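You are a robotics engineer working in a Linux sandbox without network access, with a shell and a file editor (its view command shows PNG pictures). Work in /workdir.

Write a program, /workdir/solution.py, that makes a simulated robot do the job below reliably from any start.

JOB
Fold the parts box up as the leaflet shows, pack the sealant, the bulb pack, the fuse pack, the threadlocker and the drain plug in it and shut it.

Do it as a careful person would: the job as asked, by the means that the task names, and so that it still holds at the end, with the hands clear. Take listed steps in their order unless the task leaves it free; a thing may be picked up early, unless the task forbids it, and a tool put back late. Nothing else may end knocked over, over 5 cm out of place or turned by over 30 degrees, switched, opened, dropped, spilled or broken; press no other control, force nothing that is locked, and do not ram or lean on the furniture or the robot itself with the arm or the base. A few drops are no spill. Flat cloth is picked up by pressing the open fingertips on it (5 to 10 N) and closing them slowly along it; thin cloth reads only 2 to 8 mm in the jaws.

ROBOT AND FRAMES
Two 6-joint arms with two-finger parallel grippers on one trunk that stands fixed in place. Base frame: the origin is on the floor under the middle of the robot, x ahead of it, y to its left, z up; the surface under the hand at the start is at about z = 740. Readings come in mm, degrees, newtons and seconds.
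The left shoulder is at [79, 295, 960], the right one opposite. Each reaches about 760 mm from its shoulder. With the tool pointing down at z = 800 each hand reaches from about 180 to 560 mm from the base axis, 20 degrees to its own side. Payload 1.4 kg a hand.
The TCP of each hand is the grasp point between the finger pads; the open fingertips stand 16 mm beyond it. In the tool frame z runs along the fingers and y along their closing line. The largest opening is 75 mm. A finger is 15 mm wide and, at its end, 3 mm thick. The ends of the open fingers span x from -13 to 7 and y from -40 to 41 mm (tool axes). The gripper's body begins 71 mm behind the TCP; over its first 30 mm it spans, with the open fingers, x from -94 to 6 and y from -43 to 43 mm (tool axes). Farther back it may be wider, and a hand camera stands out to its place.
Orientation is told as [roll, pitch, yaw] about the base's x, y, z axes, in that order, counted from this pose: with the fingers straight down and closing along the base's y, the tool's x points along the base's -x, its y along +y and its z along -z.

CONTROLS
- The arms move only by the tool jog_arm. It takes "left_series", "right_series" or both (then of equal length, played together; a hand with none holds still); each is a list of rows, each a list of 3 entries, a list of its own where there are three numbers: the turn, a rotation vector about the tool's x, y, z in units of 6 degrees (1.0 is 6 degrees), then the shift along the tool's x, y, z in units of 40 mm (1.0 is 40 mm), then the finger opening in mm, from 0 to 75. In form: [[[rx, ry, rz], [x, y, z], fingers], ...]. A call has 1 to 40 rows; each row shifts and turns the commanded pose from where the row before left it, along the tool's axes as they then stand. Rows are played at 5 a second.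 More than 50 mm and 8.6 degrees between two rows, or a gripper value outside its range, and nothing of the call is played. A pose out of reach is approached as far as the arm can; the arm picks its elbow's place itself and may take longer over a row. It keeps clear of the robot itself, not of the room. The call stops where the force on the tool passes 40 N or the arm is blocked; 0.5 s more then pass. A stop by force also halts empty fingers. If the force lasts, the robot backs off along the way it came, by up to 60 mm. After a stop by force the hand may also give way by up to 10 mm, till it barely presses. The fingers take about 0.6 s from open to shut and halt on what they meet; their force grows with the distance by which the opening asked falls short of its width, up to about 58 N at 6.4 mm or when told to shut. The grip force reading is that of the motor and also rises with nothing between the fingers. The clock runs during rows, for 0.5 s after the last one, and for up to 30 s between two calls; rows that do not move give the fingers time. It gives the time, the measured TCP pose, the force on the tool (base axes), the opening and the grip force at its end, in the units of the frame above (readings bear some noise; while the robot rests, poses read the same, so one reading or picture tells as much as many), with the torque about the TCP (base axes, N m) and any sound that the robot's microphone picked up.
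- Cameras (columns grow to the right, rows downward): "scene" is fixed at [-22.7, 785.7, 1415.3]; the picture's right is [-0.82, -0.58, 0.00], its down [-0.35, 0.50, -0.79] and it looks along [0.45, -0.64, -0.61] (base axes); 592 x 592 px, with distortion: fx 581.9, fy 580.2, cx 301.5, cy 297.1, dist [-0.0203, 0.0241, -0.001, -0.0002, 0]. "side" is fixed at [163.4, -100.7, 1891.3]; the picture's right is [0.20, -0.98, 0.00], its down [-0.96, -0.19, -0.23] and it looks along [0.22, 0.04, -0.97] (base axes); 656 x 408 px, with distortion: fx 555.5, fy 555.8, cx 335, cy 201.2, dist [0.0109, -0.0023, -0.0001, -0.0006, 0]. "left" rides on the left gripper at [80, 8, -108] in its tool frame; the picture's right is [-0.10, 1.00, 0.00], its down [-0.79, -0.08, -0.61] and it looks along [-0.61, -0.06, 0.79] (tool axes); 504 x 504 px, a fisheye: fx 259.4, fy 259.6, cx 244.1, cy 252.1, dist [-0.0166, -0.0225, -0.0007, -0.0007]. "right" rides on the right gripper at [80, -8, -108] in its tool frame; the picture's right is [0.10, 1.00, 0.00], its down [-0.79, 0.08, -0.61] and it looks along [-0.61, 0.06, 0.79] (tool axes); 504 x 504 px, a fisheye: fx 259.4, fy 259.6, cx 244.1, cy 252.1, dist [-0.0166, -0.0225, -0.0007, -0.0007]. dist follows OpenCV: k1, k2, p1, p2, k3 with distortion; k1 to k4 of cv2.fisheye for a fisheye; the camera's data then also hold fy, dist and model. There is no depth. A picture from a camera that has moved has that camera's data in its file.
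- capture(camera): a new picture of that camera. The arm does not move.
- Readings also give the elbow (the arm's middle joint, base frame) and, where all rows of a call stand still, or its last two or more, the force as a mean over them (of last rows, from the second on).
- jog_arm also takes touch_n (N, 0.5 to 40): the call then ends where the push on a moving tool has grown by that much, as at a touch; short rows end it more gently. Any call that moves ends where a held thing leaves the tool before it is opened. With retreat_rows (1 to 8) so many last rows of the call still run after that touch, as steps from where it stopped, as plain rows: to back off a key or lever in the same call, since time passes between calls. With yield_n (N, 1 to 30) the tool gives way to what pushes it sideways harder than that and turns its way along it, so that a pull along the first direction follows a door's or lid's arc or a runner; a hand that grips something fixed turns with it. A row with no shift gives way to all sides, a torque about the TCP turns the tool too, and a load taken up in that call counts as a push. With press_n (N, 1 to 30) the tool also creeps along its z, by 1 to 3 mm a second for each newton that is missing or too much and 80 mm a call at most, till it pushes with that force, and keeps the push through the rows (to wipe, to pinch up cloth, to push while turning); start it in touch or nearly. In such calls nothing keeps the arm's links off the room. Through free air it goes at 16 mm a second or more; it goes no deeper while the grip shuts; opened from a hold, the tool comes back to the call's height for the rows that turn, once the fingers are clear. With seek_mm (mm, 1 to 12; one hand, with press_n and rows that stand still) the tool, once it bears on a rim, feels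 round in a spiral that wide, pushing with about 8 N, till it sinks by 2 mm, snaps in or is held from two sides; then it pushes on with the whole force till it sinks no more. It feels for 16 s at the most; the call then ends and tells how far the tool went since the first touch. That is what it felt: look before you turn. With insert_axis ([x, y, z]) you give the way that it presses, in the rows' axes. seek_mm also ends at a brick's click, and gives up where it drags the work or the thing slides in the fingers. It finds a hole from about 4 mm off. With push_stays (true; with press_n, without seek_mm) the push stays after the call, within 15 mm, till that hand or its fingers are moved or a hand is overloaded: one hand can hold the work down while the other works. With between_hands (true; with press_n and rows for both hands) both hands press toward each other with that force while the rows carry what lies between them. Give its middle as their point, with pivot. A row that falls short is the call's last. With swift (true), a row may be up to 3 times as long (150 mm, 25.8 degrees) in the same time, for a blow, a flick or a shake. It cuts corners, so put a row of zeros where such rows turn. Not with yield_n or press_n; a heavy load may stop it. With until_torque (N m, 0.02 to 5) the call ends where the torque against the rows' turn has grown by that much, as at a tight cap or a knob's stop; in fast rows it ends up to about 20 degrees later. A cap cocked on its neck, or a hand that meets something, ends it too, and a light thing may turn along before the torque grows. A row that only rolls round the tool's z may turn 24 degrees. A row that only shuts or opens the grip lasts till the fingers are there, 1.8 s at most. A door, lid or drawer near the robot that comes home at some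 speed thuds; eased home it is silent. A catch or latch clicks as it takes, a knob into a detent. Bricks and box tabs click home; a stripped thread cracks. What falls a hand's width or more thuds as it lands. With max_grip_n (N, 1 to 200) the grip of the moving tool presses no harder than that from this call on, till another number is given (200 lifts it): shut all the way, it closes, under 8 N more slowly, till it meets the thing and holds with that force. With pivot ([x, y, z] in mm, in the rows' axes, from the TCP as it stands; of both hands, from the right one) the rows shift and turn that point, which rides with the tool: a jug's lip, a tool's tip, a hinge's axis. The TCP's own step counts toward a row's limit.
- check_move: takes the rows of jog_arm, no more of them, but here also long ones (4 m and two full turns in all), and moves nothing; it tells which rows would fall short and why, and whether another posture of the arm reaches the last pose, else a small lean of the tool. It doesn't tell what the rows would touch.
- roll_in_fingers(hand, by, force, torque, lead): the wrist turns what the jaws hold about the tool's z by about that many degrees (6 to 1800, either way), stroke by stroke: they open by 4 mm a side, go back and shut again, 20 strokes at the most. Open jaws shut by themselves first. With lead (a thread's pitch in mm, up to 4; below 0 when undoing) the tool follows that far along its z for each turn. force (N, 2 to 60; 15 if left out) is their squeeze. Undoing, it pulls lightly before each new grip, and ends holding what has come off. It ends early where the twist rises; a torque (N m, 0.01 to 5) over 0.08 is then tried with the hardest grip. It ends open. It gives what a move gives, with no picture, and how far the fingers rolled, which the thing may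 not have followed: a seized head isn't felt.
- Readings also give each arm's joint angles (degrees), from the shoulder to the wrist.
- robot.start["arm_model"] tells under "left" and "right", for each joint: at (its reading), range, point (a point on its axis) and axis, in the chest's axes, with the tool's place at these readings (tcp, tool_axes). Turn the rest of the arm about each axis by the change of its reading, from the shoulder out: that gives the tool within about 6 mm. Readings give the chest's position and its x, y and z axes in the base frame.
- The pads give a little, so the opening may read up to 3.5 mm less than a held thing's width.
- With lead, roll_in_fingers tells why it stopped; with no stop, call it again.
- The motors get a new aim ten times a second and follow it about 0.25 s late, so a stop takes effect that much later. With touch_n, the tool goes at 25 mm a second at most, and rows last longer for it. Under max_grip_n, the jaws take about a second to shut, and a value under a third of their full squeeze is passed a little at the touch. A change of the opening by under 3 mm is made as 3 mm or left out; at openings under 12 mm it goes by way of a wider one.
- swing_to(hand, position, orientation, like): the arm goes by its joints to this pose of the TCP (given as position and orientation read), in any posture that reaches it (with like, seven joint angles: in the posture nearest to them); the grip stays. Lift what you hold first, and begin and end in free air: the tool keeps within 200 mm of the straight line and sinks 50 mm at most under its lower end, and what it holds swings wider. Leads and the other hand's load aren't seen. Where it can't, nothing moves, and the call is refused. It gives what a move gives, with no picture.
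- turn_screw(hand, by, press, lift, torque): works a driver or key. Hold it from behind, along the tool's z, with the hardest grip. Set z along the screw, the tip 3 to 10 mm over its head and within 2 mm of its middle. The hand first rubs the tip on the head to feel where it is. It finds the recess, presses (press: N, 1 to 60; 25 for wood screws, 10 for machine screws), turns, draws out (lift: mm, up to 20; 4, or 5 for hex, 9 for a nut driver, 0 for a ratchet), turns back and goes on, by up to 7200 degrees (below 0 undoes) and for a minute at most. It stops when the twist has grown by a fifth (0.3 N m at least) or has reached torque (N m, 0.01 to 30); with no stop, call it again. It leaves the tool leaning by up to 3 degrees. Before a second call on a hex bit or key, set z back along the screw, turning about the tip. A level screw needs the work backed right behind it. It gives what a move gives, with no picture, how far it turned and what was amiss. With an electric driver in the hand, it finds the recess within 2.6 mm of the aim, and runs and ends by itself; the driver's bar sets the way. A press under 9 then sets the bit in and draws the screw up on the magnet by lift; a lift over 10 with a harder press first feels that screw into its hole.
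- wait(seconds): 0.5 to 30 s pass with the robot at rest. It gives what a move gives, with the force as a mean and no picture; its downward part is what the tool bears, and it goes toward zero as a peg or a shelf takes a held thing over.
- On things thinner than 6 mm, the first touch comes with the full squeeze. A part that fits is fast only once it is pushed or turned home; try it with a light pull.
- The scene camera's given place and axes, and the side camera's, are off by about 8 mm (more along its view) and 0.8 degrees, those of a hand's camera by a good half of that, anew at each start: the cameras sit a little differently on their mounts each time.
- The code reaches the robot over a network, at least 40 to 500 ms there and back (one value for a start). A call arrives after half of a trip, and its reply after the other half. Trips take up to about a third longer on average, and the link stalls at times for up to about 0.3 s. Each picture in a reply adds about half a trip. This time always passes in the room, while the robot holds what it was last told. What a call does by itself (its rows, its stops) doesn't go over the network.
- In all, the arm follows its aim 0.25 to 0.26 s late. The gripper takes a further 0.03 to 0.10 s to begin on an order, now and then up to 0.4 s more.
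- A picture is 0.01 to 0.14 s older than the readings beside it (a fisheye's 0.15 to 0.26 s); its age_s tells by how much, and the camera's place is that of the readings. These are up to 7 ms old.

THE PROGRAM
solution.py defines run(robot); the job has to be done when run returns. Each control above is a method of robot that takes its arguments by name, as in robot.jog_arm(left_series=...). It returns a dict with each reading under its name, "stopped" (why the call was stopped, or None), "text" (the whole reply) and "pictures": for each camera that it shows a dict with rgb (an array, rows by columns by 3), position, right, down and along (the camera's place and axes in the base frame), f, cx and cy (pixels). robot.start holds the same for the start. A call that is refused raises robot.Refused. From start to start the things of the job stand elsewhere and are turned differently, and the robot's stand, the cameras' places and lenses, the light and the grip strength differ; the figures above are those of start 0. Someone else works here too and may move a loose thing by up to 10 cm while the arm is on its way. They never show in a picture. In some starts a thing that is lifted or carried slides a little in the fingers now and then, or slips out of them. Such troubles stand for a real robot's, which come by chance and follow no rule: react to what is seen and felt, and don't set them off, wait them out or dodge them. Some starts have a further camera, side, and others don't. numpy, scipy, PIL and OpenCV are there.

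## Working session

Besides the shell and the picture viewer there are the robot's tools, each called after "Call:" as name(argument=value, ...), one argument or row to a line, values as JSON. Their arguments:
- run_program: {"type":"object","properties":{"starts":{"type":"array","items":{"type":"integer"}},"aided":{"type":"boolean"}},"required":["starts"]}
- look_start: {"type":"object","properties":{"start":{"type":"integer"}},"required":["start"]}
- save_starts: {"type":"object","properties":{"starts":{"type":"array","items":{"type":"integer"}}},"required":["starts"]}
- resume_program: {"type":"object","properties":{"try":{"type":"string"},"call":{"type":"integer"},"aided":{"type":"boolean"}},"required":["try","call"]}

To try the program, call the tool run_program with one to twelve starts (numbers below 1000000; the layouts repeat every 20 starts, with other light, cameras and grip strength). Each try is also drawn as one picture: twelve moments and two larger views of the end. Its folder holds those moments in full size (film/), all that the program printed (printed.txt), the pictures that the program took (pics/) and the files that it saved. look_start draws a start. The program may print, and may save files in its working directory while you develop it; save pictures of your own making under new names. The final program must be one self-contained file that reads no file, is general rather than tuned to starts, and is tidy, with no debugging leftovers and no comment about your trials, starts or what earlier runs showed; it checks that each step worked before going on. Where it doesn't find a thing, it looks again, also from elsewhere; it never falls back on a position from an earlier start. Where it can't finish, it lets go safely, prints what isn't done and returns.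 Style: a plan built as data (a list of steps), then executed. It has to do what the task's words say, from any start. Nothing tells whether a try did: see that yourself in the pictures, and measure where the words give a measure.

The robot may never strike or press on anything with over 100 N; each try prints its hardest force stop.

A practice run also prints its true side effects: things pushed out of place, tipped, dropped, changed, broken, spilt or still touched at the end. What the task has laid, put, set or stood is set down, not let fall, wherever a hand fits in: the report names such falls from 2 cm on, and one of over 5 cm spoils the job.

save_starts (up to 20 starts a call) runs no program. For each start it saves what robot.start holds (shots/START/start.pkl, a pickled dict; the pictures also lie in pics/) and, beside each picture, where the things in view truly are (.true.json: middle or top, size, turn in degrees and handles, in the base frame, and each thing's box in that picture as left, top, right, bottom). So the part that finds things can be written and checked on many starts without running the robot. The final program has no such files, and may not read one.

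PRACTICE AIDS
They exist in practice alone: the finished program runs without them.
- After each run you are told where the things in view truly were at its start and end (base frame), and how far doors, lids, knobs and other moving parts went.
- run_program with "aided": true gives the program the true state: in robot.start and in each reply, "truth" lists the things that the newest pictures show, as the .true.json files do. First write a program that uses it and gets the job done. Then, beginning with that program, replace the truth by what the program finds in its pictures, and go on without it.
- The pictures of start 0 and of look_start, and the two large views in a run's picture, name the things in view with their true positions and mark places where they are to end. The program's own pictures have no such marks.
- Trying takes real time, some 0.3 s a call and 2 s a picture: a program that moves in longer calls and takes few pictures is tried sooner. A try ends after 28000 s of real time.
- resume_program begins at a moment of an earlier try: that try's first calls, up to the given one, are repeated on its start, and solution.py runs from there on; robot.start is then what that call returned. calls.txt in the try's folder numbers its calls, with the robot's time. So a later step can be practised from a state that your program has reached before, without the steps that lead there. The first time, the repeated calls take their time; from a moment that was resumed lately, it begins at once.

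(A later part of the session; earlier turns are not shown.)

View /workdir/v/m.png

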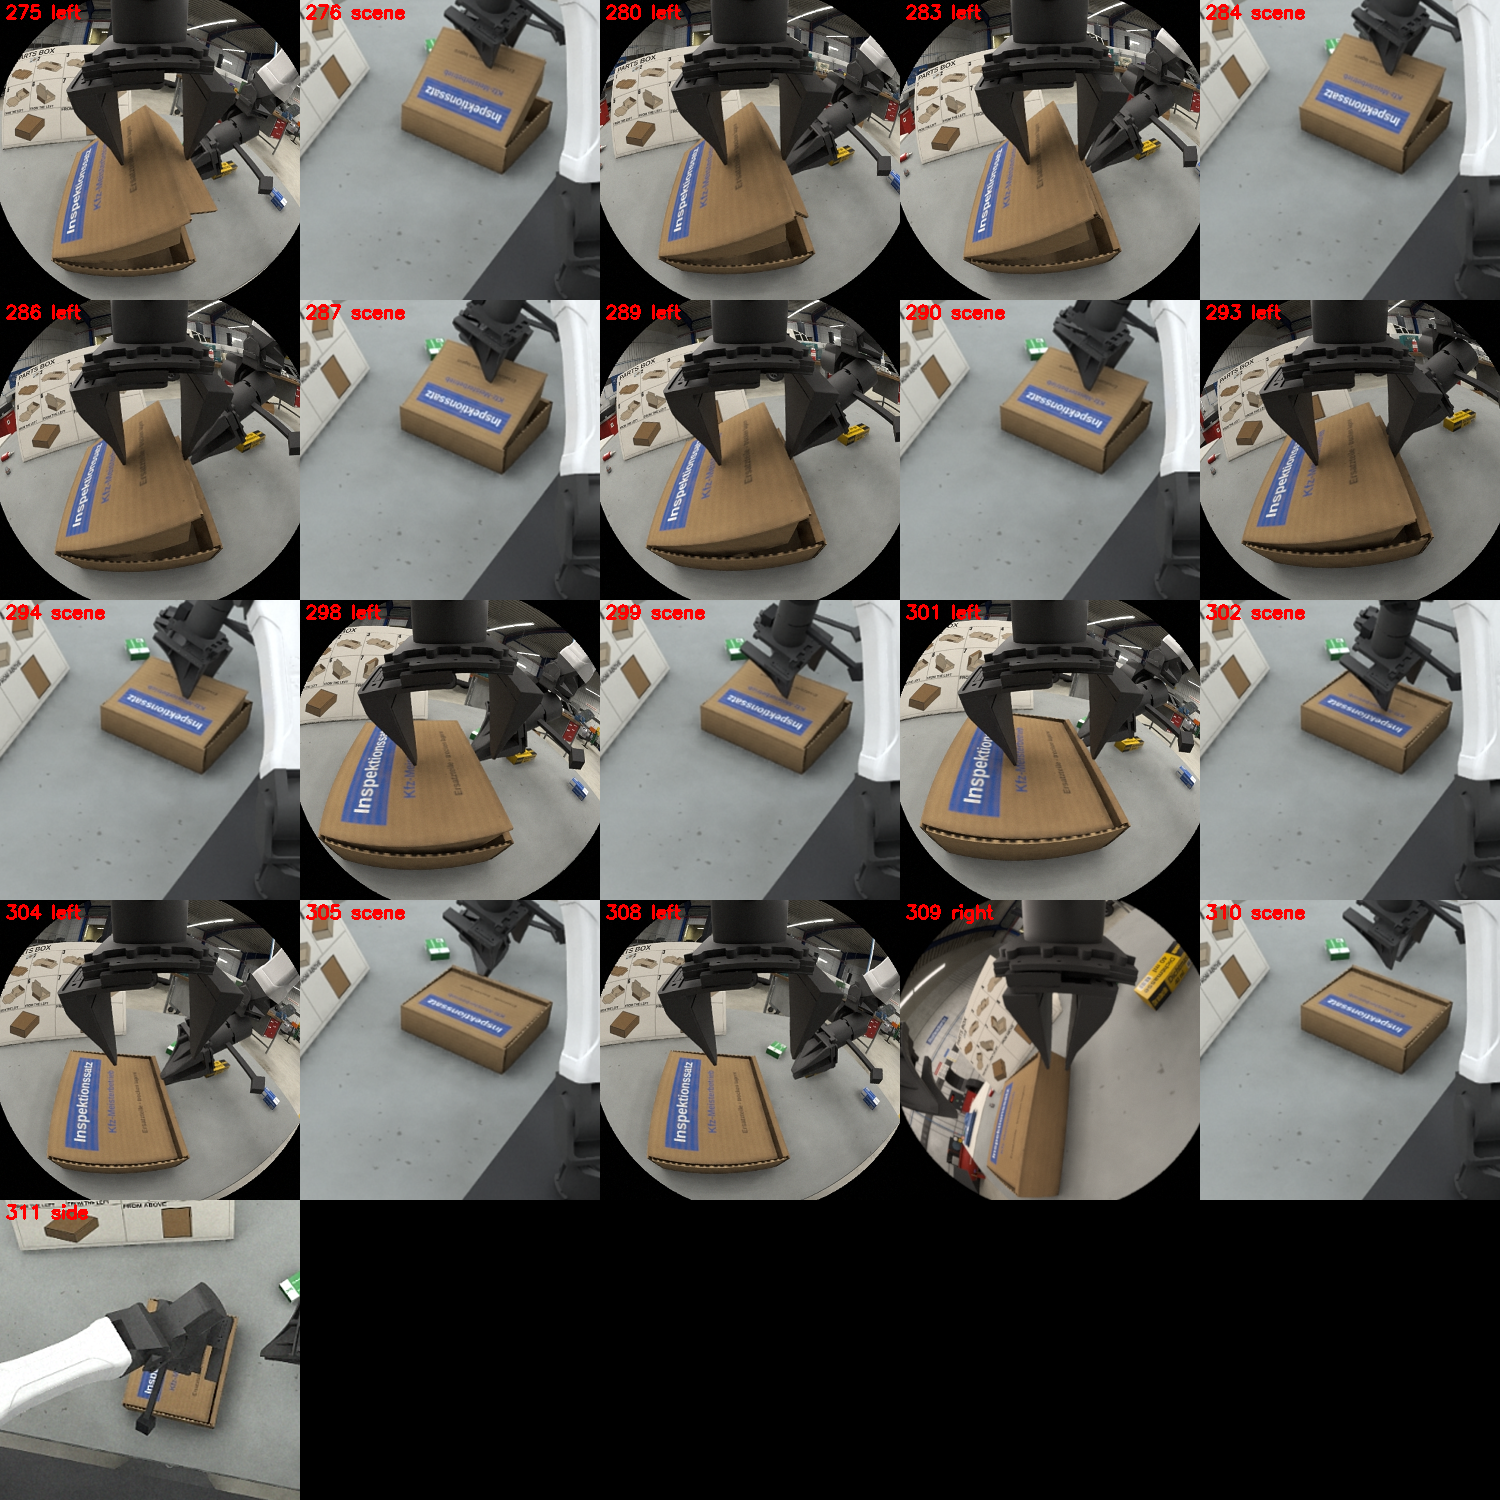

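```bash
cd /workdir; cp solution.py dev/close1.py; cat dev/kin.py dev/an1.py dev/an2.py dev/an3.py; ls runs | head -5; for r in 002 003 004 005; do ls runs/${r}*; done; cat runs/003*/solution.py | head -60
```

```text
import numpy as np, cv2
from scipy.spatial.transform import Rotation as Rot
R0=np.diag([-1.,1,-1])
SIDE={'left':1,'right':-1}
LIM=np.array([[-148,173],[-88,118],[2,175],[-88,88],[2,178],[-118,118.]])
L1,L2,ELB,L3,L4,OFF=264.,252.24,13.76,74.0,166.3,44.0
def rx(a): a=np.radians(a);c,s=np.cos(a),np.sin(a);return np.array([[1,0,0],[0,c,-s],[0,s,c]])
def ry(a): a=np.radians(a);c,s=np.cos(a),np.sin(a);return np.array([[c,0,s],[0,1,0],[-s,0,c]])
def rz(a): a=np.radians(a);c,s=np.cos(a),np.sin(a);return np.array([[c,-s,0],[s,c,0],[0,0,1]])
def rmat(o): return rz(o[2])@ry(o[1])@rx(o[0])@R0
def rpy(R): return Rot.from_matrix(R@R0).as_euler('xyz',degrees=True)
def T_(R=np.eye(3),p=(0,0,0)):
    T=np.eye(4);T[:3,:3]=R;T[:3,3]=p;return T
def inv(T): return T_(T[:3,:3].T,-T[:3,:3].T@T[:3,3])
def app(T,P): return np.asarray(P,float)@T[:3,:3].T+T[:3,3]
def fk(h,q,all=False):
    s=SIDE[h]
    A=rz(-s*q[0]); p0=np.array([60,300.*s,960])+A@[20,0,0]
    p1=p0+A@ry(q[1])@[0,0,L1]
    p2=p1+A@ry(q[1]+q[2]-ELB)@[0,0,L2]
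    B=A@ry(q[1]+q[2]+q[3])
    p3=p2+B@[0,0,L3]
    R=B@rx(-s*(q[4]-90))@rz(-s*q[5])
    T=T_(R,p3+R@[OFF,0,L4])
    return (T,[p0,p1,p2,p3],B) if all else T
def ik(h,T):
    s=SIDE[h];R=T[:3,:3]
    w=T[:3,3]-R@[OFF,0,L4]-[60,300.*s,960]
    psi=np.degrees(np.arctan2(w[1],w[0]))
    Rl=rz(-psi)@R; z=Rl[:,2]
    lat=np.degrees(np.arcsin(np.clip(z[1],-1,1)))
    pit=np.degrees(np.arctan2(z[0],z[2]))%360
    M=(ry(pit)@rx(-lat)).T@Rl
    roll=np.degrees(np.arctan2(M[1,0],M[0,0]))
    r=np.hypot(w[0],w[1])-20-L3*np.sin(np.radians(pit)); u=w[2]-L3*np.cos(np.radians(pit))
    c=(r*r+u*u-L1*L1-L2*L2)/(2*L1*L2)
    over=max(0,np.hypot(r,u)-L1-L2)
    e=np.arccos(np.clip(c,-1,1))
    q2=np.degrees(np.arctan2(r,u)-np.arctan2(L2*np.sin(e),L1+L2*np.cos(e)))
    q3=np.degrees(e)+ELB
    q=np.array([-s*psi,q2,q3,pit-q2-q3,90+s*lat,-s*roll])
    m=min((q-LIM[:,0]).min(),(LIM[:,1]-q).min(),(q3-ELB-15)-over)
    return q,m
def qread(r,h):
    q=r[h+'_joint angles'];return np.array(q[:2]+q[3:],float)
def tread(r,h): return T_(rmat(r[h+'_orientation']),r[h+'_position'])
def camT(c): return T_(np.array([c['right'],c['down'],c['along']],float).T,c['position'])
def project(c,P):
    x,y,z=P[...,0],P[...,1],P[...,2];d=c['dist']
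    if c['model']=='fisheye':
        r=np.hypot(x,y)+1e-9;t=np.arctan2(r,z);t2=t*t
        k=t*(1+t2*(d[0]+t2*(d[1]+t2*(d[2]+t2*d[3]))))/r
        u,v=x*k,y*k
    else:
        x,y=x/z,y/z;r2=x*x+y*y;k=1+r2*(d[0]+r2*(d[1]+r2*d[4]))
        u=x*k+2*d[2]*x*y+d[3]*(r2+2*x*x);v=y*k+d[2]*(r2+2*y*y)+2*d[3]*x*y
    return np.stack([c['f']*u+c['cx'],c['fy']*v+c['cy']],-1)
def rays(c,uv):
    uv=np.asarray(uv,float);u=(uv[...,0]-c['cx'])/c['f'];v=(uv[...,1]-c['cy'])/c['fy'];d=c['dist']
    if c['model']=='fisheye':
        r=np.hypot(u,v)+1e-9;t=r.copy()
        for _ in range(12):
            t2=t*t;t=np.minimum(r/(1+t2*(d[0]+t2*(d[1]+t2*(d[2]+t2*d[3])))),1.6)
        return np.stack([u/r*np.sin(t),v/r*np.sin(t),np.cos(t)],-1)
    x,y=u,v
    for _ in range(6):
        r2=x*x+y*y;k=1+r2*(d[0]+r2*(d[1]+r2*d[4]))
        x,y=(u-2*d[2]*x*y-d[3]*(r2+2*x*x))/k,(v-d[2]*(r2+2*y*y)-2*d[3]*x*y)/k
    P=np.stack([x,y,np.ones_like(x)],-1);return P/np.linalg.norm(P,axis=-1,keepdims=True)
from bot import *
from scipy.optimize import least_squares
log=pickle.load(open('../runs/004_start0/log.pkl','rb'))
B=T_(rz(3.2),[379,64,741.3])
S=[];last=None
for k,a,r in log:
    if k in('jog','wait'): last=r;la=a
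    if k=='cap' and a in SIDE: S.append((a,last,r['pictures'][a],la))
def rect(c,Tcb,res=1.0,z=1.3):
    X,Y=np.meshgrid(np.arange(-215,350,res),np.arange(-175,175,res))
    Pp=np.stack([Y,X,np.full_like(X,z)],-1)
    Q=app(Tcb,Pp);uv=project(c,Q).astype(np.float32)
    bad=np.arctan2(np.hypot(Q[...,0],Q[...,1]),Q[...,2])>1.12
    uv[bad]=-9
    return cv2.remap(c['rgb'][:,:,::-1],uv[...,0],uv[...,1],cv2.INTER_LINEAR)
if __name__=='__main__':
    ims=[rect(c,inv(camT(c))@B,1.5) for h,r,c,_ in S]
    for i,m in enumerate(ims): cv2.putText(m,str(i),(5,25),0,.8,(0,0,255),2)
    ims=ims[:20]
    cv2.imwrite('../v/m.png',np.vstack([np.hstack(ims[i:i+4]) for i in range(0,20,4)]))
from an1 import *
from scipy.ndimage import map_coordinates,gaussian_filter
def mir(L): return L+[[(-a[0],a[1]),(-b[0],b[1])] for a,b in L]
CRE=mir([[(101.5,-75),(101.5,75)],[(97,140),(97,280)],[(108,78.2),(150,78.2)],[(108,-78.2),(150,-78.2)]])+[[(-95,y),(95,y)] for y in (81.6,134.6,287.6,-81.6)]
OUT=[[(154.8,-70),(154.8,70)],[(-154.8,70),(-154.8,-70)],[(80,332),(-80,332)],[(-90,-193),(-68,-193)],[(-30,-193),(30,-193)],[(68,-193),(90,-193)],[(141,205),(141,255)],[(-141,255),(-141,205)]]
def samp(L,d=4):
    Pp=[];N=[]
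    for a,b in L:
        a,b=np.array(a,float),np.array(b,float);n=int(np.linalg.norm(b-a)/d)+1
        t=(b-a)/np.linalg.norm(b-a)
        for k in range(n): Pp.append([*(a+(b-a)*(k+.5)/n),1.3]);N.append([t[1],-t[0],0])
    return np.array(Pp),np.array(N)
def dT(x): return T_(Rot.from_rotvec(x[3:],degrees=True).as_matrix(),x[:3])
def fit(c,Tcb,wout=0.3):
    im=c['rgb'].astype(np.float32);br=gaussian_filter((im[...,0]-im[...,2])/(im.sum(-1)+30),.7);lum=gaussian_filter(np.log(im.sum(-1)+30),.8)
    Pc,Nc=samp(CRE);Po,No=samp(OUT)
    for W in (16,10,6,4,3):
        s=np.arange(-W-4,W+4.01,.5);obs=[]
        for Pp,N,kind in((Pc,Nc,0),(Po,No,1)):
            Q=app(Tcb,Pp[:,None]+s[None,:,None]*N[:,None]);uv=project(c,Q)
            ok=(np.arctan2(np.hypot(Q[...,0],Q[...,1]),Q[...,2])<1.05).all(1)&(uv>2).all((1,2))&(uv<501).all((1,2))
            f=lambda a:map_coordinates(a,[uv[...,1],uv[...,0]],order=1)
            b,l=f(br),f(lum)
            if kind==0:
                sc=(l[:,:-16]+l[:,16:])/2-l[:,8:-8];ok&=(b>.08).all(1);th=.025
            else:
                sc=b[:,5:-11]-b[:,11:-5];ok&=(l>5.3).all(1);th=.04
            k=sc.argmax(1);ok&=(sc.max(1)>th)&(k>0)&(k<sc.shape[1]-1)
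            i=np.where(ok)[0]
            obs.append((Pp[i],N[i],rays(c,uv[i,k[i]+8]),np.full(len(i),[1,wout][kind])))
        Pp,N,D,w=[np.concatenate(v) for v in zip(*obs)]
        def res(x):
            Tb=inv(dT(x)@Tcb);d=D@Tb[:3,:3].T;o=Tb[:3,3];t=(1.3-o[2])/d[:,2]
            return np.r_[w*((o+d*t[:,None]-Pp)*N).sum(1)*150/t,x[:3]/10,x[3:]/4]
        r=least_squares(res,np.zeros(6),loss='cauchy',f_scale=W/5)
        Tcb=dT(r.x)@Tcb
    return Tcb,len(Pp),np.median(np.abs(r.fun))
if __name__=='__main__':
    out=[];acc=0;ws=0
    for i,(h,r,c,la) in enumerate(S):
        T0=inv(camT(c))@B
        T,n,e=fit(c,T0)
        D=inv(camT(c))@B@inv(T)
        print(i,h,n,round(e,2),D[:3,3],Rot.from_matrix(D[:3,:3]).as_rotvec(degrees=True))
        out.append((T,n,e))
        if n>120 and e<.4:
            m=rect(c,T,.3).astype(np.float32)
            X,Y=np.meshgrid(np.arange(-215,350,.3),np.arange(-175,175,.3));o=inv(T)[:3,3]
            d=np.sqrt((X-o[1])**2+(Y-o[0])**2+o[2]**2)
            w=(o[2]/d**2*100)**5*cv2.erode(cv2.morphologyEx((m.sum(-1)>270).astype(np.uint8),cv2.MORPH_CLOSE,np.ones((19,19))),np.ones((21,21)))
            acc=acc+m*w[...,None];ws=ws+w
    pickle.dump(out,open('fit1.pkl','wb'))
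    m=(acc/(ws[...,None]+1e-12)).astype(np.uint8);cv2.imwrite('../v/mosaic0.png',m)
    for y in range(-200,350,20): cv2.line(m,(int((y+215)/.3),0),(int((y+215)/.3),12),(255,0,0));cv2.putText(m,str(y),(int((y+215)/.3)-15,28),0,.5,(255,0,0))
    for x in range(-160,175,20): cv2.line(m,(0,int((x+175)/.3)),(12,int((x+175)/.3)),(255,0,0));cv2.putText(m,str(x),(14,int((x+175)/.3)+5),0,.5,(255,0,0))
    cv2.imwrite('../v/m.png',m)
from an2 import *
np.set_printoptions(precision=2,suppress=True,linewidth=200)
F=pickle.load(open('fit1.pkl','rb'))
def jac(h,q):
    T=fk(h,q);J=np.zeros((6,6))
    for j in range(6):
        U=fk(h,q+np.eye(6)[j]*1e-3);J[:3,j]=(U[:3,3]-T[:3,3])/1e3/np.radians(1e-3);J[3:,j]=Rot.from_matrix(U[:3,:3]@T[:3,:3].T).as_rotvec()/np.radians(1e-3)
    return J
def grav(h,q):
    def U(q):
        T,p,_=fk(h,q,True)
        return 9.81e-3*(1.47*(p[0][2]+p[1][2])/2+0.98*(p[1][2]+p[2][2])/2+0.47*p[2][2]+0.4*p[3][2]+0.7*app(T,[-44,0,-100])[2])
    return np.array([(U(q+np.eye(6)[j]*1e-3)-U(q))/np.radians(1e-3) for j in range(6)])
if __name__=='__main__':
  for h in SIDE:
    D=[(qread(r,h),inv(T),inv(tread(r,h))@camT(c),ik(h,la['cmd'][h])[0],np.r_[r[h+'_contact_force'],r[h+'_moment']]) for (hh,r,c,la),(T,n,e) in zip(S,F) if hh==h and n>200]
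    print(h,'mount',np.mean([d[2][:3,3] for d in D],0),np.std([d[2][:3,3] for d in D],0))
    for d in D[:12]: print('  dq',d[3]-d[0],'tau',jac(h,d[0]).T@d[4], 'g',grav(h,d[0]))
    M=D[0][2]
    for mode in range(4):
        def res(x):
            o=[]
            for q,Tbc,_,qc,w in D:
                g=grav(h,q)
                qq=q+x[:6]+(mode>=1)*x[15:21]*g+(mode>=2)*x[21:27]*np.tanh(g/.05)+(mode>=3)*x[27:33]*np.tanh((qc-q)/.1)
                E=inv(fk(h,qq)@M@dT(x[6:12]))@B@T_(rz(x[14]),[x[12],x[13],0])@Tbc
                o+=[E[:3,3],Rot.from_matrix(E[:3,:3]).as_rotvec(degrees=True)*3]
            return np.r_[np.concatenate(o),x[:6]/3,x[6:9]/5,x[9:12],x[12:14]*2,x[14]*3,x[15:]/2]
        r=least_squares(res,np.zeros(33),loss='soft_l1');E=r.fun[:6*len(D)].reshape(-1,6)
        print(mode,'rms',E.std(0)/[1,1,1,3,3,3],'off',r.x[:6],'cam',r.x[6:12],'\n   flex',r.x[15:21],'bl',r.x[21:27],r.x[27:])
002_start0
003_start0
004_start0
005_start0
006_start0
calls.txt
film
film.png
pics
printed.txt
solution.py
calls.txt
film
film.png
pics
printed.txt
solution.py
calls.txt
film
film.png
log.pkl
pics
printed.txt
solution.py
calls.txt
film
film.png
log.pkl
pics
printed.txt
solution.py
import numpy as np, time, os, sys, pickle
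from scipy.spatial.transform import Rotation as Rot
R0=np.diag([-1.,1,-1])
def rmat(o): return Rot.from_euler('xyz',o,degrees=True).as_matrix()@R0
def rows(p0,Ra,p1,Rb,g,step=40,turn=7):
    rv=Rot.from_matrix(Ra.T@Rb).as_rotvec()
    n=int(max(1,np.ceil(np.linalg.norm(p1-p0)/step),np.ceil(np.degrees(np.linalg.norm(rv))/turn)))
    out=[];R=Ra
    for i in range(n):
        out.append([list(np.degrees(rv/n)/6),list(R.T@(p1-p0)/n/40),g])
        R=R@Rot.from_rotvec(rv/n).as_matrix()
    return out
def run(robot):
    print(os.getcwd(),sys.version)
    s=robot.start
    cmd={h:(np.array(s[h+'_position']),rmat(s[h+'_orientation'])) for h in ('left','right')}
    def go(h,p,o,g=75,**k):
        t=time.time()
        p=np.array(p,float);R=rmat(o)
        r=robot.jog_arm(**{h+'_series':rows(*cmd[h],p,R,g)},**k)
        cmd[h]=(p,R)
        print(h,p,o,'->',r[h+'_position'],r[h+'_orientation'],r[h+'_contact_force'],r['stopped'],list(r['pictures']),r['clock'],round(time.time()-t,2))
        return r
    def cap(c):
        t=time.time(); r=robot.capture(camera=c); print('cap',c,list(r),round(time.time()-t,2)); return r
    r=go('left',[400,200,950],[0,0,0]); print(r['text']); print(r.keys())
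    for i in range(3): go('left',[400,200,950],[0,0,0])
    go('left',[400,200,900],[0,0,0])
    go('left',[400,200,950],[0,0,0])
    go('left',[570,150,900],[0,-20,0])
    r=cap('left'); print(r['text'])
    go('left',[400,100,880],[0,30,0]); cap('left')
    go('left',[350,250,880],[0,0,-60]); 
    go('right',[400,-20,850],[0,0,0]); cap('left'); cap('scene'); cap('side')
    go('right',[400,-20,850],[0,0,0],0); cap('left'); cap('right')
    go('right',[400,-20,850],[0,0,90],0); cap('left'); cap('scene')
    print(robot.check_move(right_series=rows(*cmd['right'],np.array([800.,0,760]),rmat([0,0,0]),0))['text'])
    print(len(r.get('truth')))
```

```bash
cd /workdir; ls -la --time-style=full-iso runs/049_start0 runs/048_start0 | head -30; python3 - <<'E'
import pickle,json
s=pickle.load(open('shots/0/start.pkl','rb'))
print(s.keys());
for c,p in s['pictures'].items(): print(c,{k:(v if k!='rgb' else v.shape) for k,v in p.items()})
print(open('shots/0/pics/000_scene.true.json').read()[:1500])
print([ (i,list(pickle.load(open(f'shots/{i}/start.pkl','rb'))['pictures'])) for i in range(20) if len(pickle.load(open(f'shots/{i}/start.pkl','rb'))['pictures'])<4])
E
```

```text
runs/048_start0:
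total 8400
drwxr-xr-x  4 agent agent    4096 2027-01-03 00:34:50.226678807 +0000 .
drwxr-xr-x 60 agent agent    4096 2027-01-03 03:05:50.831111961 +0000 ..
-rw-r--r--  1 agent agent     474 1970-01-01 00:00:00.000000000 +0000 calls.txt
drwxr-xr-x  2 agent agent    4096 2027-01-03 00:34:50.210678807 +0000 film
-rw-r--r--  1 agent agent 1040313 1970-01-01 00:00:00.000000000 +0000 film.png
-rw-r--r--  1 agent agent 7530092 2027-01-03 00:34:41.370678384 +0000 log.pkl
drwxr-xr-x  2 agent agent    4096 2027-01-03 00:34:41.352032170 +0000 pics
-rw-r--r--  1 agent agent     162 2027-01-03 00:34:41.366678384 +0000 printed.txt
-rw-r--r--  1 agent agent    1687 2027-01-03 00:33:47.532573343 +0000 solution.py

runs/049_start0:
total 25708
drwxr-xr-x  4 agent agent     4096 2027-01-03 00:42:42.782701398 +0000 .
drwxr-xr-x 60 agent agent     4096 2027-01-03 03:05:50.831111961 +0000 ..
-rw-r--r--  1 agent agent     3401 1970-01-01 00:00:00.000000000 +0000 calls.txt
drwxr-xr-x  2 agent agent     4096 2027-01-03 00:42:42.658701393 +0000 film
-rw-r--r--  1 agent agent  1033867 1970-01-01 00:00:00.000000000 +0000 film.png
-rw-r--r--  1 agent agent 25257227 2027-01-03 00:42:24.594700529 +0000 log.pkl
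drwxr-xr-x  2 agent agent     4096 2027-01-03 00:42:24.554121414 +0000 pics
-rw-r--r--  1 agent agent     1106 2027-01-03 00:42:24.562700527 +0000 printed.txt
-rw-r--r--  1 agent agent     1688 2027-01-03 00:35:33.435698821 +0000 solution.py
dict_keys(['stopped', 'text', 'clock', 'left_position', 'left_orientation', 'left_contact_force', 'left_moment', 'left_grip_width', 'left_finger_force', 'left_joint angles', 'left_elbow', 'right_position', 'right_orientation', 'right_contact_force', 'right_moment', 'right_grip_width', 'right_finger_force', 'right_joint angles', 'right_elbow', 'chest position', 'chest axes', 'pictures', 'arm_model'])
scene {'position': array([ -22.7,  785.7, 1415.3]), 'right': array([-0.8172, -0.5764,  0.    ]), 'down': array([-0.3544,  0.5025, -0.7886]), 'along': array([ 0.4546, -0.6444, -0.6149]), 'f': 581.9, 'cx': 301.5, 'cy': 297.1, 'fy': 580.2, 'dist': array([-0.0203,  0.0241, -0.001 , -0.0002,  0.    ]), 'model': 'radial', 'age_s': 0.052, 'rgb': (592, 592, 3)}
right {'position': array([ 265.2, -503.7, 1059.7]), 'right': array([-0.0932,  0.9956, -0.0152]), 'down': array([0.7857, 0.0828, 0.6131]), 'along': array([ 0.6116,  0.0452, -0.7899]), 'f': 259.4, 'cx': 244.1, 'cy': 252.1, 'fy': 259.6, 'dist': array([-0.0166, -0.0225, -0.0007, -0.0007]), 'model': 'fisheye', 'age_s': 0.164, 'rgb': (504, 504, 3)}
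left {'position': array([ 252.7,  221. , 1096.6]), 'right': array([0.0969, 0.9953, 0.0066]), 'down': array([ 0.7849, -0.0805,  0.6143]), 'along': array([ 0.612 , -0.0543, -0.789 ]), 'f': 259.4, 'cx': 244.1, 'cy': 252.1, 'fy': 259.6, 'dist': array([-0.0166, -0.0225, -0.0007, -0.0007]), 'model': 'fisheye', 'age_s': 0.159, 'rgb': (504, 504, 3)}
side {'position': array([ 163.4, -100.7, 1891.3]), 'right': array([ 0.1952, -0.9808,  0.    ]), 'down': array([-0.9553, -0.1901, -0.2263]), 'along': array([ 0.2219,  0.0442, -0.9741]), 'f': 555.5, 'cx': 335.0, 'cy': 201.2, 'fy': 555.8, 'dist': array([ 0.0109, -0.0023, -0.0001, -0.0006,  0.    ]), 'model': 'radial', 'age_s': 0.05, 'rgb': (408, 656, 3)}
{"time_s": 0.0, "things": [{"name": "parts box", "centre": [379.0, 64.0, 741.0], "size": [203.0, 163.0, 3.0], "yaw": 3.0, "tilt": 0, "foot_top_z": [740.0, 743.0], "box": [283, 273, 425, 360]}, {"name": "sealant", "centre": [486.0, -311.0, 751.0], "size": [105.0, 30.0, 22.0], "yaw": 105.0, "tilt": 0, "foot_top_z": [740.0, 762.0], "box": [389, 194, 412, 225]}, {"name": "parts box inside", "top": [379.0, 66.0, 743.0], "size": [176.0, 126.0], "yaw": 3.0}, {"name": "bulb pack", "centre": [421.0, -202.0, 751.0], "size": [70.0, 36.0, 23.0], "yaw": 12.0, "tilt": 0, "foot_top_z": [740.0, 763.0], "box": [384, 226, 423, 250]}, {"name": "fuse pack", "centre": [570.0, -217.0, 749.0], "size": [60.0, 40.0, 18.0], "yaw": -45.0, "tilt": 0, "foot_top_z": [740.0, 758.0]}, {"name": "threadlocker", "centre": [595.0, 478.0, 750.0], "size": [83.0, 32.0, 20.0], "yaw": -70.0, "tilt": 0, "foot_top_z": [740.0, 760.0], "box": [67, 377, 106, 421]}, {"name": "drain plug", "centre": [497.0, 384.0, 751.0], "size": [20.0, 20.0, 23.0], "yaw": 11.0, "tilt": 0, "foot_top_z": [740.0, 763.0], "box": [174, 378, 188, 395]}, {"name":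 "parts box back wall", "centre": [373.0, 172.0, 741.0], "moves": "turns", "axis": [1.0, 0.06, 0.0], "pivot": [375.0, 146.0, 741.0], "now": -0.0, "shut_open": [90.0, 0.0], "box": [266, 318, 386, 381]}, {"name": "parts box lid", "centre": [367.0, 275.0, 741.0], "moves": "turns", "axis": [1.0, 0.06, 0.0], "pivot": [372.0, 198.0, 741.0], "now": 0.0, "shut_open": [90.0, 0.0], "box": [211, 33
[]
```

```bash
cd /workdir; python3 - <<'E'
import pickle,json,cv2,numpy as np,glob
ims=[]
for i in range(20):
    s=pickle.load(open(f'shots/{i}/start.pkl','rb'));th={}
    for f in glob.glob(f'shots/{i}/pics/*.true.json'):
        for t in json.load(open(f))['things']: th[t['name']]=t
    p=s['pictures']['scene']
    print(i,p['rgb'].shape[:2],p['position'].round(),round(p['f']),s['pictures']['left']['rgb'].shape[:2],round(s['pictures']['left']['f']),th['parts box']['size'],[(n[:4],*map(int,th[n]['centre'][:2]),int(th[n]['yaw'])) for n in('parts box','sealant','bulb pack','fuse pack','threadlocker','drain plug') if n in th],set(tuple(th[n]['size']) for n in('sealant','bulb pack','fuse pack','threadlocker','drain plug') if n in th)=={(105,30,22),(70,36,23),(60,40,18),(83,32,20),(20,20,23)})
    m=cv2.resize(p['rgb'][:,:,::-1],(390,390),interpolation=cv2.INTER_AREA).copy();cv2.putText(m,str(i),(5,25),0,.8,(0,0,255),2);ims.append(m)
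cv2.imwrite('v/m.png',np.vstack([np.hstack(ims[i:i+5]) for i in range(0,20,5)]))
E
```

```text
0 (592, 592) [ -23.  786. 1415.] 582 (504, 504) 259 [203.0, 163.0, 3.0] [('part', 379, 64, 3), ('seal', 486, -311, 105), ('bulb', 421, -202, 12), ('fuse', 570, -217, -45), ('thre', 595, 478, -70), ('drai', 497, 384, 11)] True
1 (592, 592) [ 131. -839. 1451.] 548 (504, 504) 259 [203.0, 163.0, 3.0] [('part', 320, -111, 9), ('seal', 536, -402, 80), ('bulb', 217, -377, 62), ('fuse', 498, -258, -137), ('thre', 394, 454, 131), ('drai', 405, 257, -119)] True
2 (592, 592) [ 329. -678. 1676.] 606 (504, 504) 259 [203.0, 163.0, 3.0] [('part', 470, -123, 19), ('seal', 541, -396, 0), ('bulb', 395, -419, 130), ('fuse', 648, -480, -171), ('thre', 433, 400, 143), ('drai', 523, 240, -11)] True
3 (592, 592) [  38. -843. 1413.] 618 (504, 504) 259 [203.0, 163.0, 3.0] [('part', 343, -167, 3), ('seal', 563, -510, 130), ('bulb', 400, -453, -69), ('fuse', 684, -387, 164), ('thre', 479, 202, 177), ('drai', 560, 269, 148)] True
4 (592, 592) [ -37. 1071. 1679.] 784 (504, 504) 259 [203.0, 163.0, 3.0] [('part', 482, 3, -2), ('seal', 426, -310, -28), ('bulb', 319, -212, -124), ('fuse', 498, -396, 148), ('thre', 237, 324, -104), ('drai', 349, 532, -120)] True
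5 (592, 592) [1162. -161. 1610.] 508 (504, 504) 259 [203.0, 163.0, 3.0] [('part', 446, 86, 23), ('seal', 748, -242, -82), ('bulb', 456, -261, -22), ('fuse', 652, -153, -112), ('thre', 724, 477, 104), ('drai', 539, 408, -82)] True
6 (592, 592) [ 506.  783. 1466.] 558 (504, 504) 259 [203.0, 163.0, 3.0] [('part', 413, 35, 34), ('seal', 361, -272, -147), ('bulb', 533, -184, 60), ('fuse', 615, -315, -44), ('thre', 375, 461, -85), ('drai', 454, 446, 142)] True
7 (592, 592) [1137.  347. 1460.] 454 (504, 504) 259 [203.0, 163.0, 3.0] [('part', 304, 31, 30), ('seal', 280, -279, 176), ('bulb', 453, -206, 13), ('fuse', 643, -234, 91), ('thre', 225, 573, -4), ('drai', 395, 497, 39)] True
8 (592, 592) [1237. -309. 1859.] 759 (504, 504) 259 [203.0, 163.0, 3.0] [('part', 298, -172, 1), ('seal', 592, -437, -132), ('bulb', 399, -439, -45), ('fuse', 224, -457, -90), ('thre', 265, 352, 1), ('drai', 384, 218, -134)] True
9 (592, 592) [ 943. -456. 1550.] 480 (504, 504) 259 [203.0, 163.0, 3.0] [('part', 296, -104, -15), ('seal', 316, -409, 34), ('bulb', 434, -324, -21), ('fuse', 449, -467, 113), ('thre', 215, 317, 70), ('drai', 527, 417, 157)] True
10 (592, 592) [ 986.  486. 1474.] 516 (504, 504) 259 [203.0, 163.0, 3.0] [('part', 468, -142, 26), ('seal', 396, -414, 17), ('bulb', 552, -448, 150), ('fuse', 702, -467, 85), ('thre', 547, 233, -17), ('drai', 670, 329, -179)] True
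11 (592, 592) [  70. -419. 1698.] 464 (504, 504) 259 [203.0, 163.0, 3.0] [('part', 433, 45, 29), ('seal', 704, -301, 166), ('bulb', 315, -259, 129), ('fuse', 591, -386, 58), ('thre', 343, 450, -27), ('drai', 463, 432, 25)] True
12 (592, 592) [1062.  536. 1740.] 780 (504, 504) 259 [203.0, 163.0, 3.0] [('part', 288, -94, -5), ('seal', 474, -387, -168), ('bulb', 358, -357, -22), ('fuse', 344, -517, -180), ('thre', 337, 346, 19), ('drai', 467, 276, -38)] True
13 (592, 592) [ 182. -847. 1445.] 605 (504, 504) 259 [203.0, 163.0, 3.0] [('part', 391, -147, 14), ('seal', 238, -336, -82), ('bulb', 632, -450, -46), ('fuse', 368, -441, 86), ('thre', 576, 255, -77), ('drai', 437, 315, 55)] True
14 (592, 592) [1040.  469. 1411.] 545 (504, 504) 259 [203.0, 163.0, 3.0] [('part', 334, 32, -17), ('seal', 492, -147, -99), ('bulb', 297, -254, 112), ('fuse', 416, -240, 92), ('thre', 281, 497, -114), ('drai', 494, 399, 122)] True
15 (592, 592) [ 145. 1011. 1520.] 758 (504, 504) 259 [203.0, 163.0, 3.0] [('part', 373, -148, -14), ('seal', 467, -458, 56), ('bulb', 693, -339, -76), ('fuse', 293, -442, -126), ('thre', 496, 308, -16), ('drai', 257, 165, 86)] True
16 (592, 592) [ 204.  870. 1362.] 614 (504, 504) 259 [203.0, 163.0, 3.0] [('part', 384, 9, -9), ('seal', 285, -258, 161), ('bulb', 405, -269, -140), ('fuse', 425, -374, -123), ('thre', 415, 492, 54), ('drai', 496, 460, 87)] True
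17 (592, 592) [ 860.   74. 1647.] 458 (504, 504) 259 [203.0, 163.0, 3.0] [('part', 295, -48, -8), ('seal', 353, -336, -135), ('bulb', 533, -303, -48), ('fuse', 357, -486, 144), ('thre', 535, 301, -25), ('drai', 369, 314, 178)] True
18 (592, 592) [ 883.  740. 1385.] 494 (504, 504) 259 [203.0, 163.0, 3.0] [('part', 433, 39, -176), ('seal', 579, -342, 100), ('bulb', 504, -471, 134), ('fuse', 667, -386, 82), ('thre', 654, 346, -84), ('drai', 594, 447, -119)] True
19 (592, 592) [ 303. -755. 1600.] 505 (504, 504) 259 [203.0, 163.0, 3.0] [('part', 420, -193, 5), ('seal', 403, -548, 172), ('bulb', 416, -442, 29), ('fuse', 526, -461, 35), ('thre', 373, 213, 124), ('drai', 683, 219, -46)] True
```

View /workdir/v/m.png

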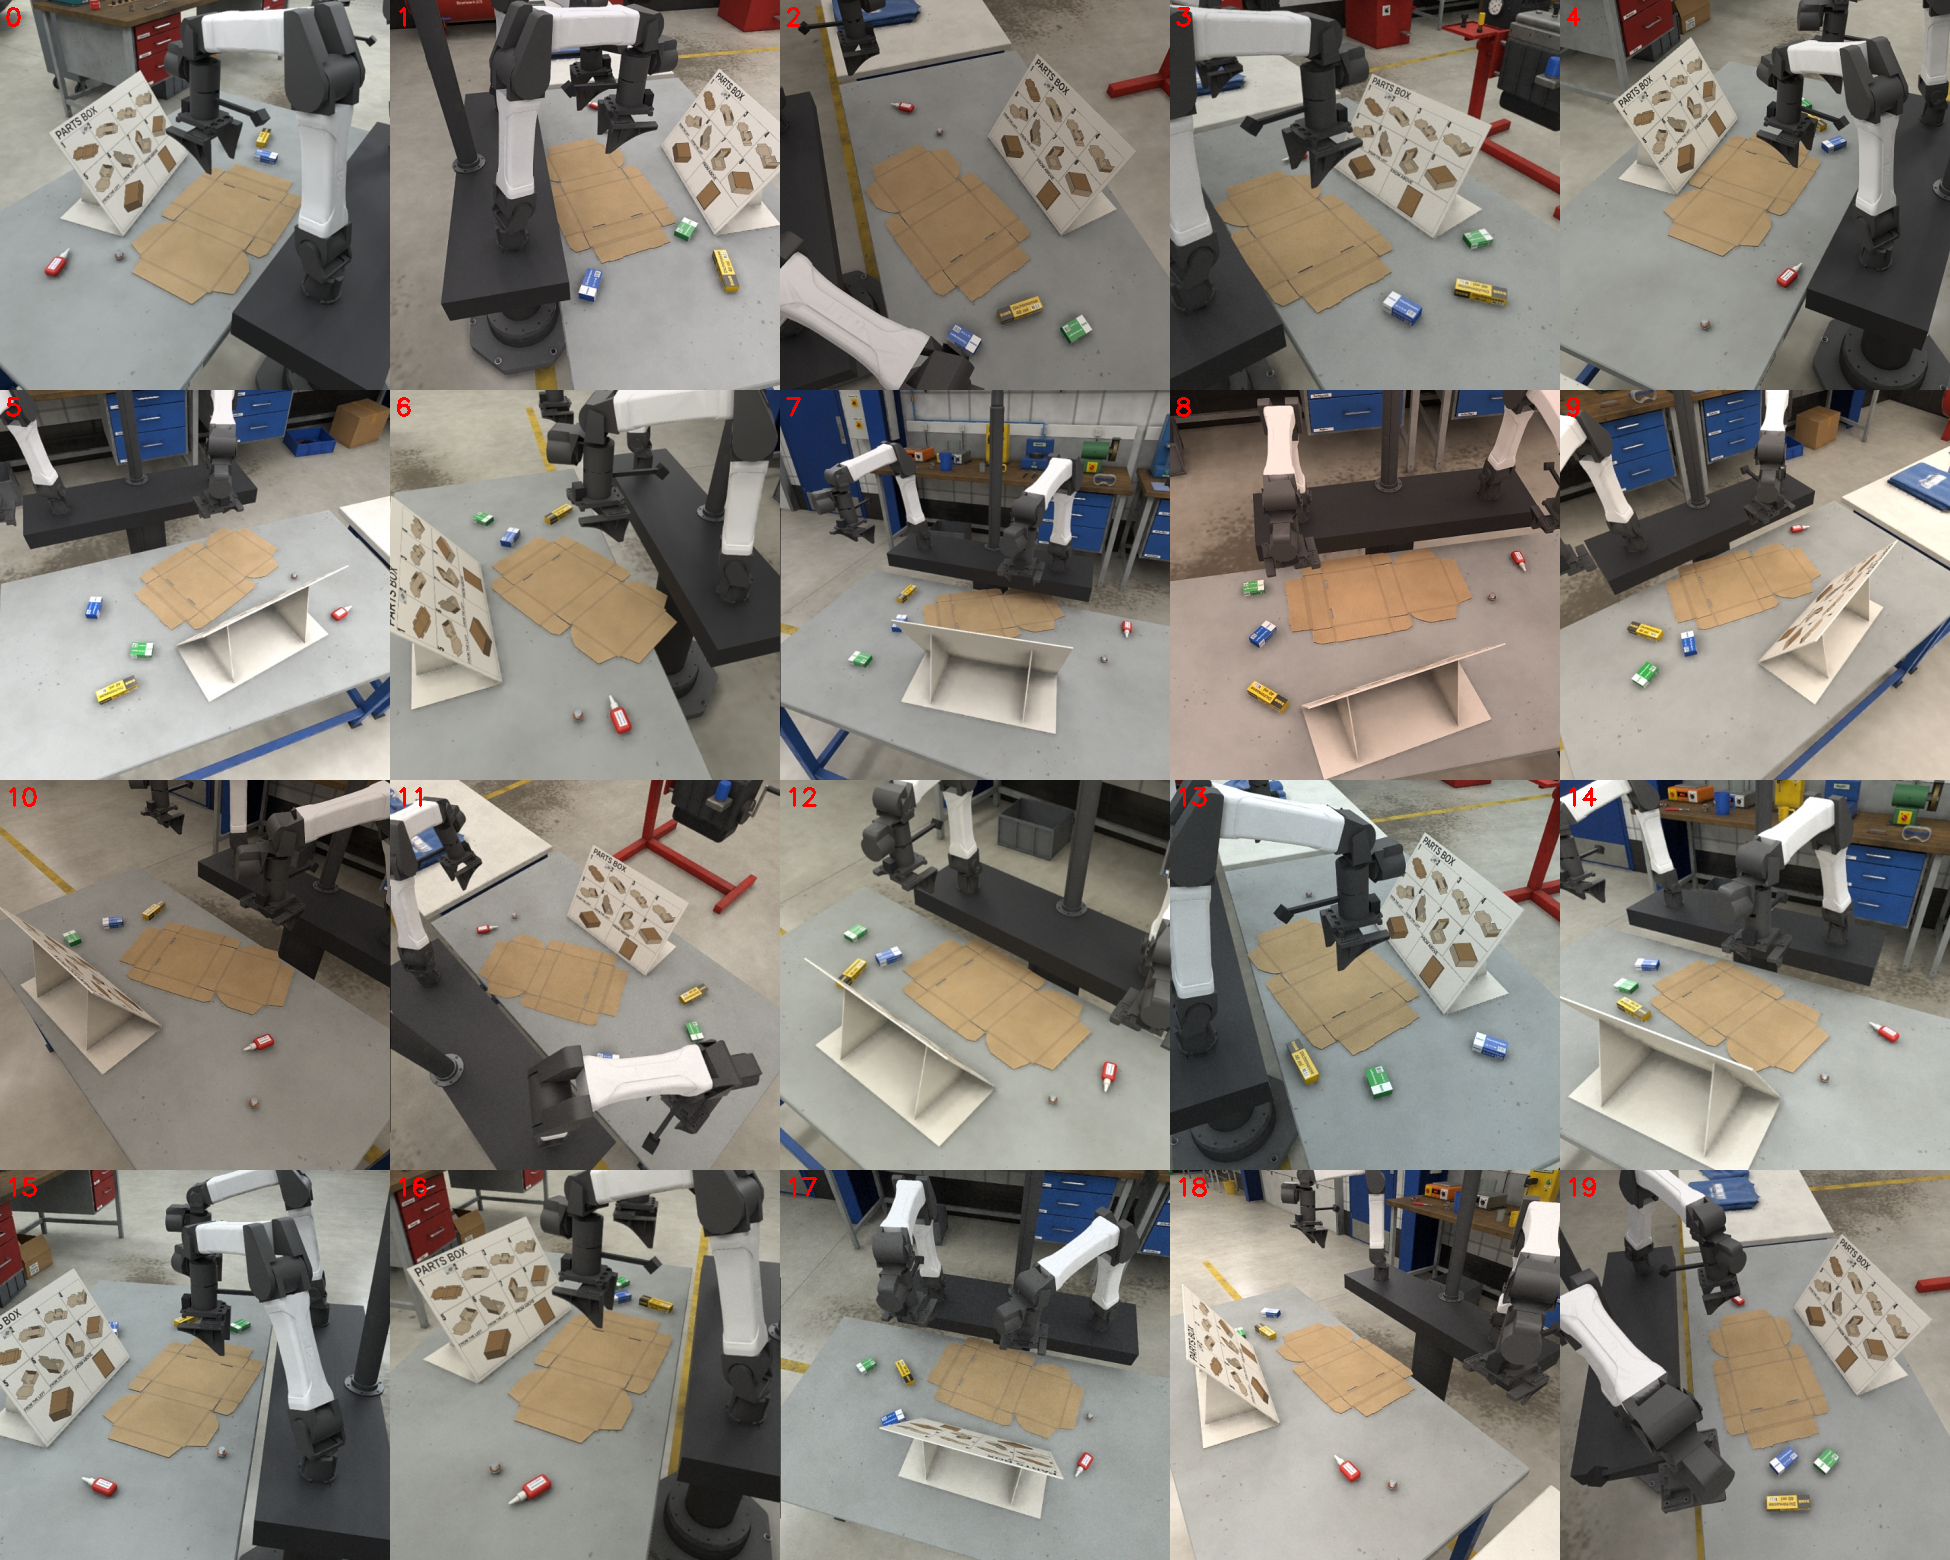

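```bash
cd /workdir/dev; cat lay.py feas.py; python3 lay.py
```

```text
import json,glob,numpy as np,cv2,pickle
from kin import *
ims=[]
for i in range(20):
    th={}
    for f in glob.glob(f'../shots/{i}/pics/*.true.json'):
        d=json.load(open(f));d=d if isinstance(d,list) else d.get('things',d)
        for t in d: th[t['name']]=t
    if i==0: print([k for k in th if not k.startswith('parts box ')]);print(th['sealant'])
    st=pickle.load(open(f'../shots/{i}/start.pkl','rb'))
    c=st['pictures'].get('side') or st['pictures']['scene']
    xs,ys=np.meshgrid(np.arange(850,0,-4.),np.arange(700,-700,-4.),indexing='ij')
    uv=project(c,app(inv(camT(c)),np.stack([xs,ys,xs*0+740],-1))).astype(np.float32)
    m=cv2.remap(c['rgb'][:,:,::-1],uv[...,0],uv[...,1],cv2.INTER_LINEAR).copy()
    for x in (150,365,520): cv2.line(m,(0,(850-x)//4),(349,(850-x)//4),(0,0,255),1)
    cv2.line(m,(175,0),(175,212),(0,0,255),1)
    cv2.putText(m,f"{i} {'side' if 'side' in st['pictures'] else 'scene'}",(5,16),0,.55,(255,0,0),2);ims.append(m)
    b=th.get('parts box');print(i,b and (b['centre'][:2],b['yaw']),[(k[:5],*map(int,th[k]['centre'][:2])) for k in ('sealant','bulb pack','fuse pack','threadlocker','drain plug') if k in th])
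cv2.imwrite('../v/m.png',np.vstack([np.hstack(ims[i:i+4]) for i in range(0,20,4)]))
from proto import *
import itertools
class Rec:
    """records waypoints instead of moving"""
    def __init__(s,x,y,yaw=0,**ang):
        r=Fake(0);s.hands=Hands(r);s.arms=s.hands.arms;s.box=Box(frame(rz(yaw),(x,y,740)))
        s.box.angles.update({n:ang[short(n)] for n in HINGED if short(n) in ang});s.w={}
        for a in s.arms.values(): a.aim=hand_pose((330,400*a.side,1000))
        s.f=Folder(s)
    def travel(s,arm,w): arm.aim=w.pose;s.move(arm,w)
    def move(s,arm,*ways,**k):
        o=s.hands.other(arm);ob=arm_balls(o.side,joints_for(o.side,o.aim)[0],o.opening)
        for w in ways:
            g=arm.opening if w.opening is None else w.opening
            if g==0 and 'max_grip_n' in k or g==0 and arm.opening>40: g=arm.opening
            arm.opening=g
            for T in between(arm.aim,w.pose,steps_between(arm.aim,w.pose,30,15),w.at):
                q,m=joints_for(arm.side,T);b=arm_balls(arm.side,q,g);body=b[FINGER_BALL_COUNT:]
                for key,v in (('J',m),('arm',gap_to_balls(b,ob)),('pl',gap_to_block(b,*CHEST_PLATE)),('tb',(body[:,2]-body[:,3]).min()-740),('bx',s.box.gap(body[:20]) if k.get('bx',1) else 99)):
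                    if v<s.w.get(key,99): s.w[key]=v
                    if key=='J' and v==s.w['J']: s.q=q
            arm.aim=w.pose
            q=joints_for(arm.side,w.pose)[0];q=q+np.degrees(jacobian(arm.side,q,w.at).T@np.asarray(w.force,float)/JOINT_STIFFNESS);b=arm_balls(arm.side,q,g)
            for key,v in (('cpl',gap_to_block(b,*CHEST_PLATE)),('carm',gap_to_balls(b,ob)),('cJ',joints_for(arm.side,forward(arm.side,q))[1])):
                if v<s.w.get(key,60): s.w[key]=v
    def score(s): return min(s.w['J']*2-8,s.w.get('arm',99)-20,s.w.get('pl',99)-16,s.w['tb']-12,s.w.get('bx',99)-6,s.w.get('cpl',99)-16,s.w.get('carm',99)-20,s.w.get('cJ',99)*3)
    def __str__(s): return ' '.join(f'{k}{v:.0f}' for k,v in s.w.items())+(f' q{s.q.round().astype(int).tolist()}' if s.w['J']<6 else '')
def search(title,fn,grid,places,top=2,**ang):
    print('==',title)
    for pl in places:
        res=[]
        for a in itertools.product(*grid):
            r=Rec(*pl,**ang);fn(r.f,*a);res.append((r.score(),a,r))
        res.sort(key=lambda t:-t[0]);print(pl,' | '.join(f'{s:.0f} {a} {r}' for s,a,r in res[:top]))
['parts box', 'sealant', 'bulb pack', 'fuse pack', 'threadlocker', 'drain plug']
{'name': 'sealant', 'centre': [486.0, -311.0, 751.0], 'size': [105.0, 30.0, 22.0], 'yaw': 105.0, 'tilt': 0, 'foot_top_z': [740.0, 762.0], 'box': [24, 259, 53, 288]}
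0 ([379.0, 64.0], 3.0) [('seala', 486, -311), ('bulb ', 421, -202), ('fuse ', 570, -217), ('threa', 595, 478), ('drain', 497, 384)]
1 ([320.0, -111.0], 9.0) [('seala', 536, -402), ('bulb ', 217, -377), ('fuse ', 498, -258), ('threa', 394, 454), ('drain', 405, 257)]
2 ([470.0, -123.0], 19.0) [('seala', 541, -396), ('bulb ', 395, -419), ('fuse ', 648, -480), ('threa', 433, 400), ('drain', 523, 240)]
3 ([343.0, -167.0], 3.0) [('seala', 563, -510), ('bulb ', 400, -453), ('fuse ', 684, -387), ('threa', 479, 202), ('drain', 560, 269)]
4 ([482.0, 3.0], -2.0) [('seala', 426, -310), ('bulb ', 319, -212), ('fuse ', 498, -396), ('threa', 237, 324), ('drain', 349, 532)]
5 ([446.0, 86.0], 23.0) [('seala', 748, -242), ('bulb ', 456, -261), ('fuse ', 652, -153), ('threa', 724, 477), ('drain', 539, 408)]
6 ([413.0, 35.0], 34.0) [('seala', 361, -272), ('bulb ', 533, -184), ('fuse ', 615, -315), ('threa', 375, 461), ('drain', 454, 446)]
7 ([304.0, 31.0], 30.0) [('seala', 280, -279), ('bulb ', 453, -206), ('fuse ', 643, -234), ('threa', 225, 573), ('drain', 395, 497)]
8 ([298.0, -172.0], 1.0) [('seala', 592, -437), ('bulb ', 399, -439), ('fuse ', 224, -457), ('threa', 265, 352), ('drain', 384, 218)]
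9 ([296.0, -104.0], -15.0) [('seala', 316, -409), ('bulb ', 434, -324), ('fuse ', 449, -467), ('threa', 215, 317), ('drain', 527, 417)]
10 ([468.0, -142.0], 26.0) [('seala', 396, -414), ('bulb ', 552, -448), ('fuse ', 702, -467), ('threa', 547, 233), ('drain', 670, 329)]
11 ([433.0, 45.0], 29.0) [('seala', 704, -301), ('bulb ', 315, -259), ('fuse ', 591, -386), ('threa', 343, 450), ('drain', 463, 432)]
12 ([288.0, -94.0], -5.0) [('seala', 474, -387), ('bulb ', 358, -357), ('fuse ', 344, -517), ('threa', 337, 346), ('drain', 467, 276)]
13 ([391.0, -147.0], 14.0) [('seala', 238, -336), ('bulb ', 632, -450), ('fuse ', 368, -441), ('threa', 576, 255), ('drain', 437, 315)]
14 ([334.0, 32.0], -17.0) [('seala', 492, -147), ('bulb ', 297, -254), ('fuse ', 416, -240), ('threa', 281, 497), ('drain', 494, 399)]
15 ([373.0, -148.0], -14.0) [('seala', 467, -458), ('bulb ', 693, -339), ('fuse ', 293, -442), ('threa', 496, 308), ('drain', 257, 165)]
16 ([384.0, 9.0], -9.0) [('seala', 285, -258), ('bulb ', 405, -269), ('fuse ', 425, -374), ('threa', 415, 492), ('drain', 496, 460)]
17 ([295.0, -48.0], -8.0) [('seala', 353, -336), ('bulb ', 533, -303), ('fuse ', 357, -486), ('threa', 535, 301), ('drain', 369, 314)]
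18 ([433.0, 39.0], -176.0) [('seala', 579, -342), ('bulb ', 504, -471), ('fuse ', 667, -386), ('threa', 654, 346), ('drain', 594, 447)]
19 ([420.0, -193.0], 5.0) [('seala', 403, -548), ('bulb ', 416, -442), ('fuse ', 526, -461), ('threa', 373, 213), ('drain', 683, 219)]
```

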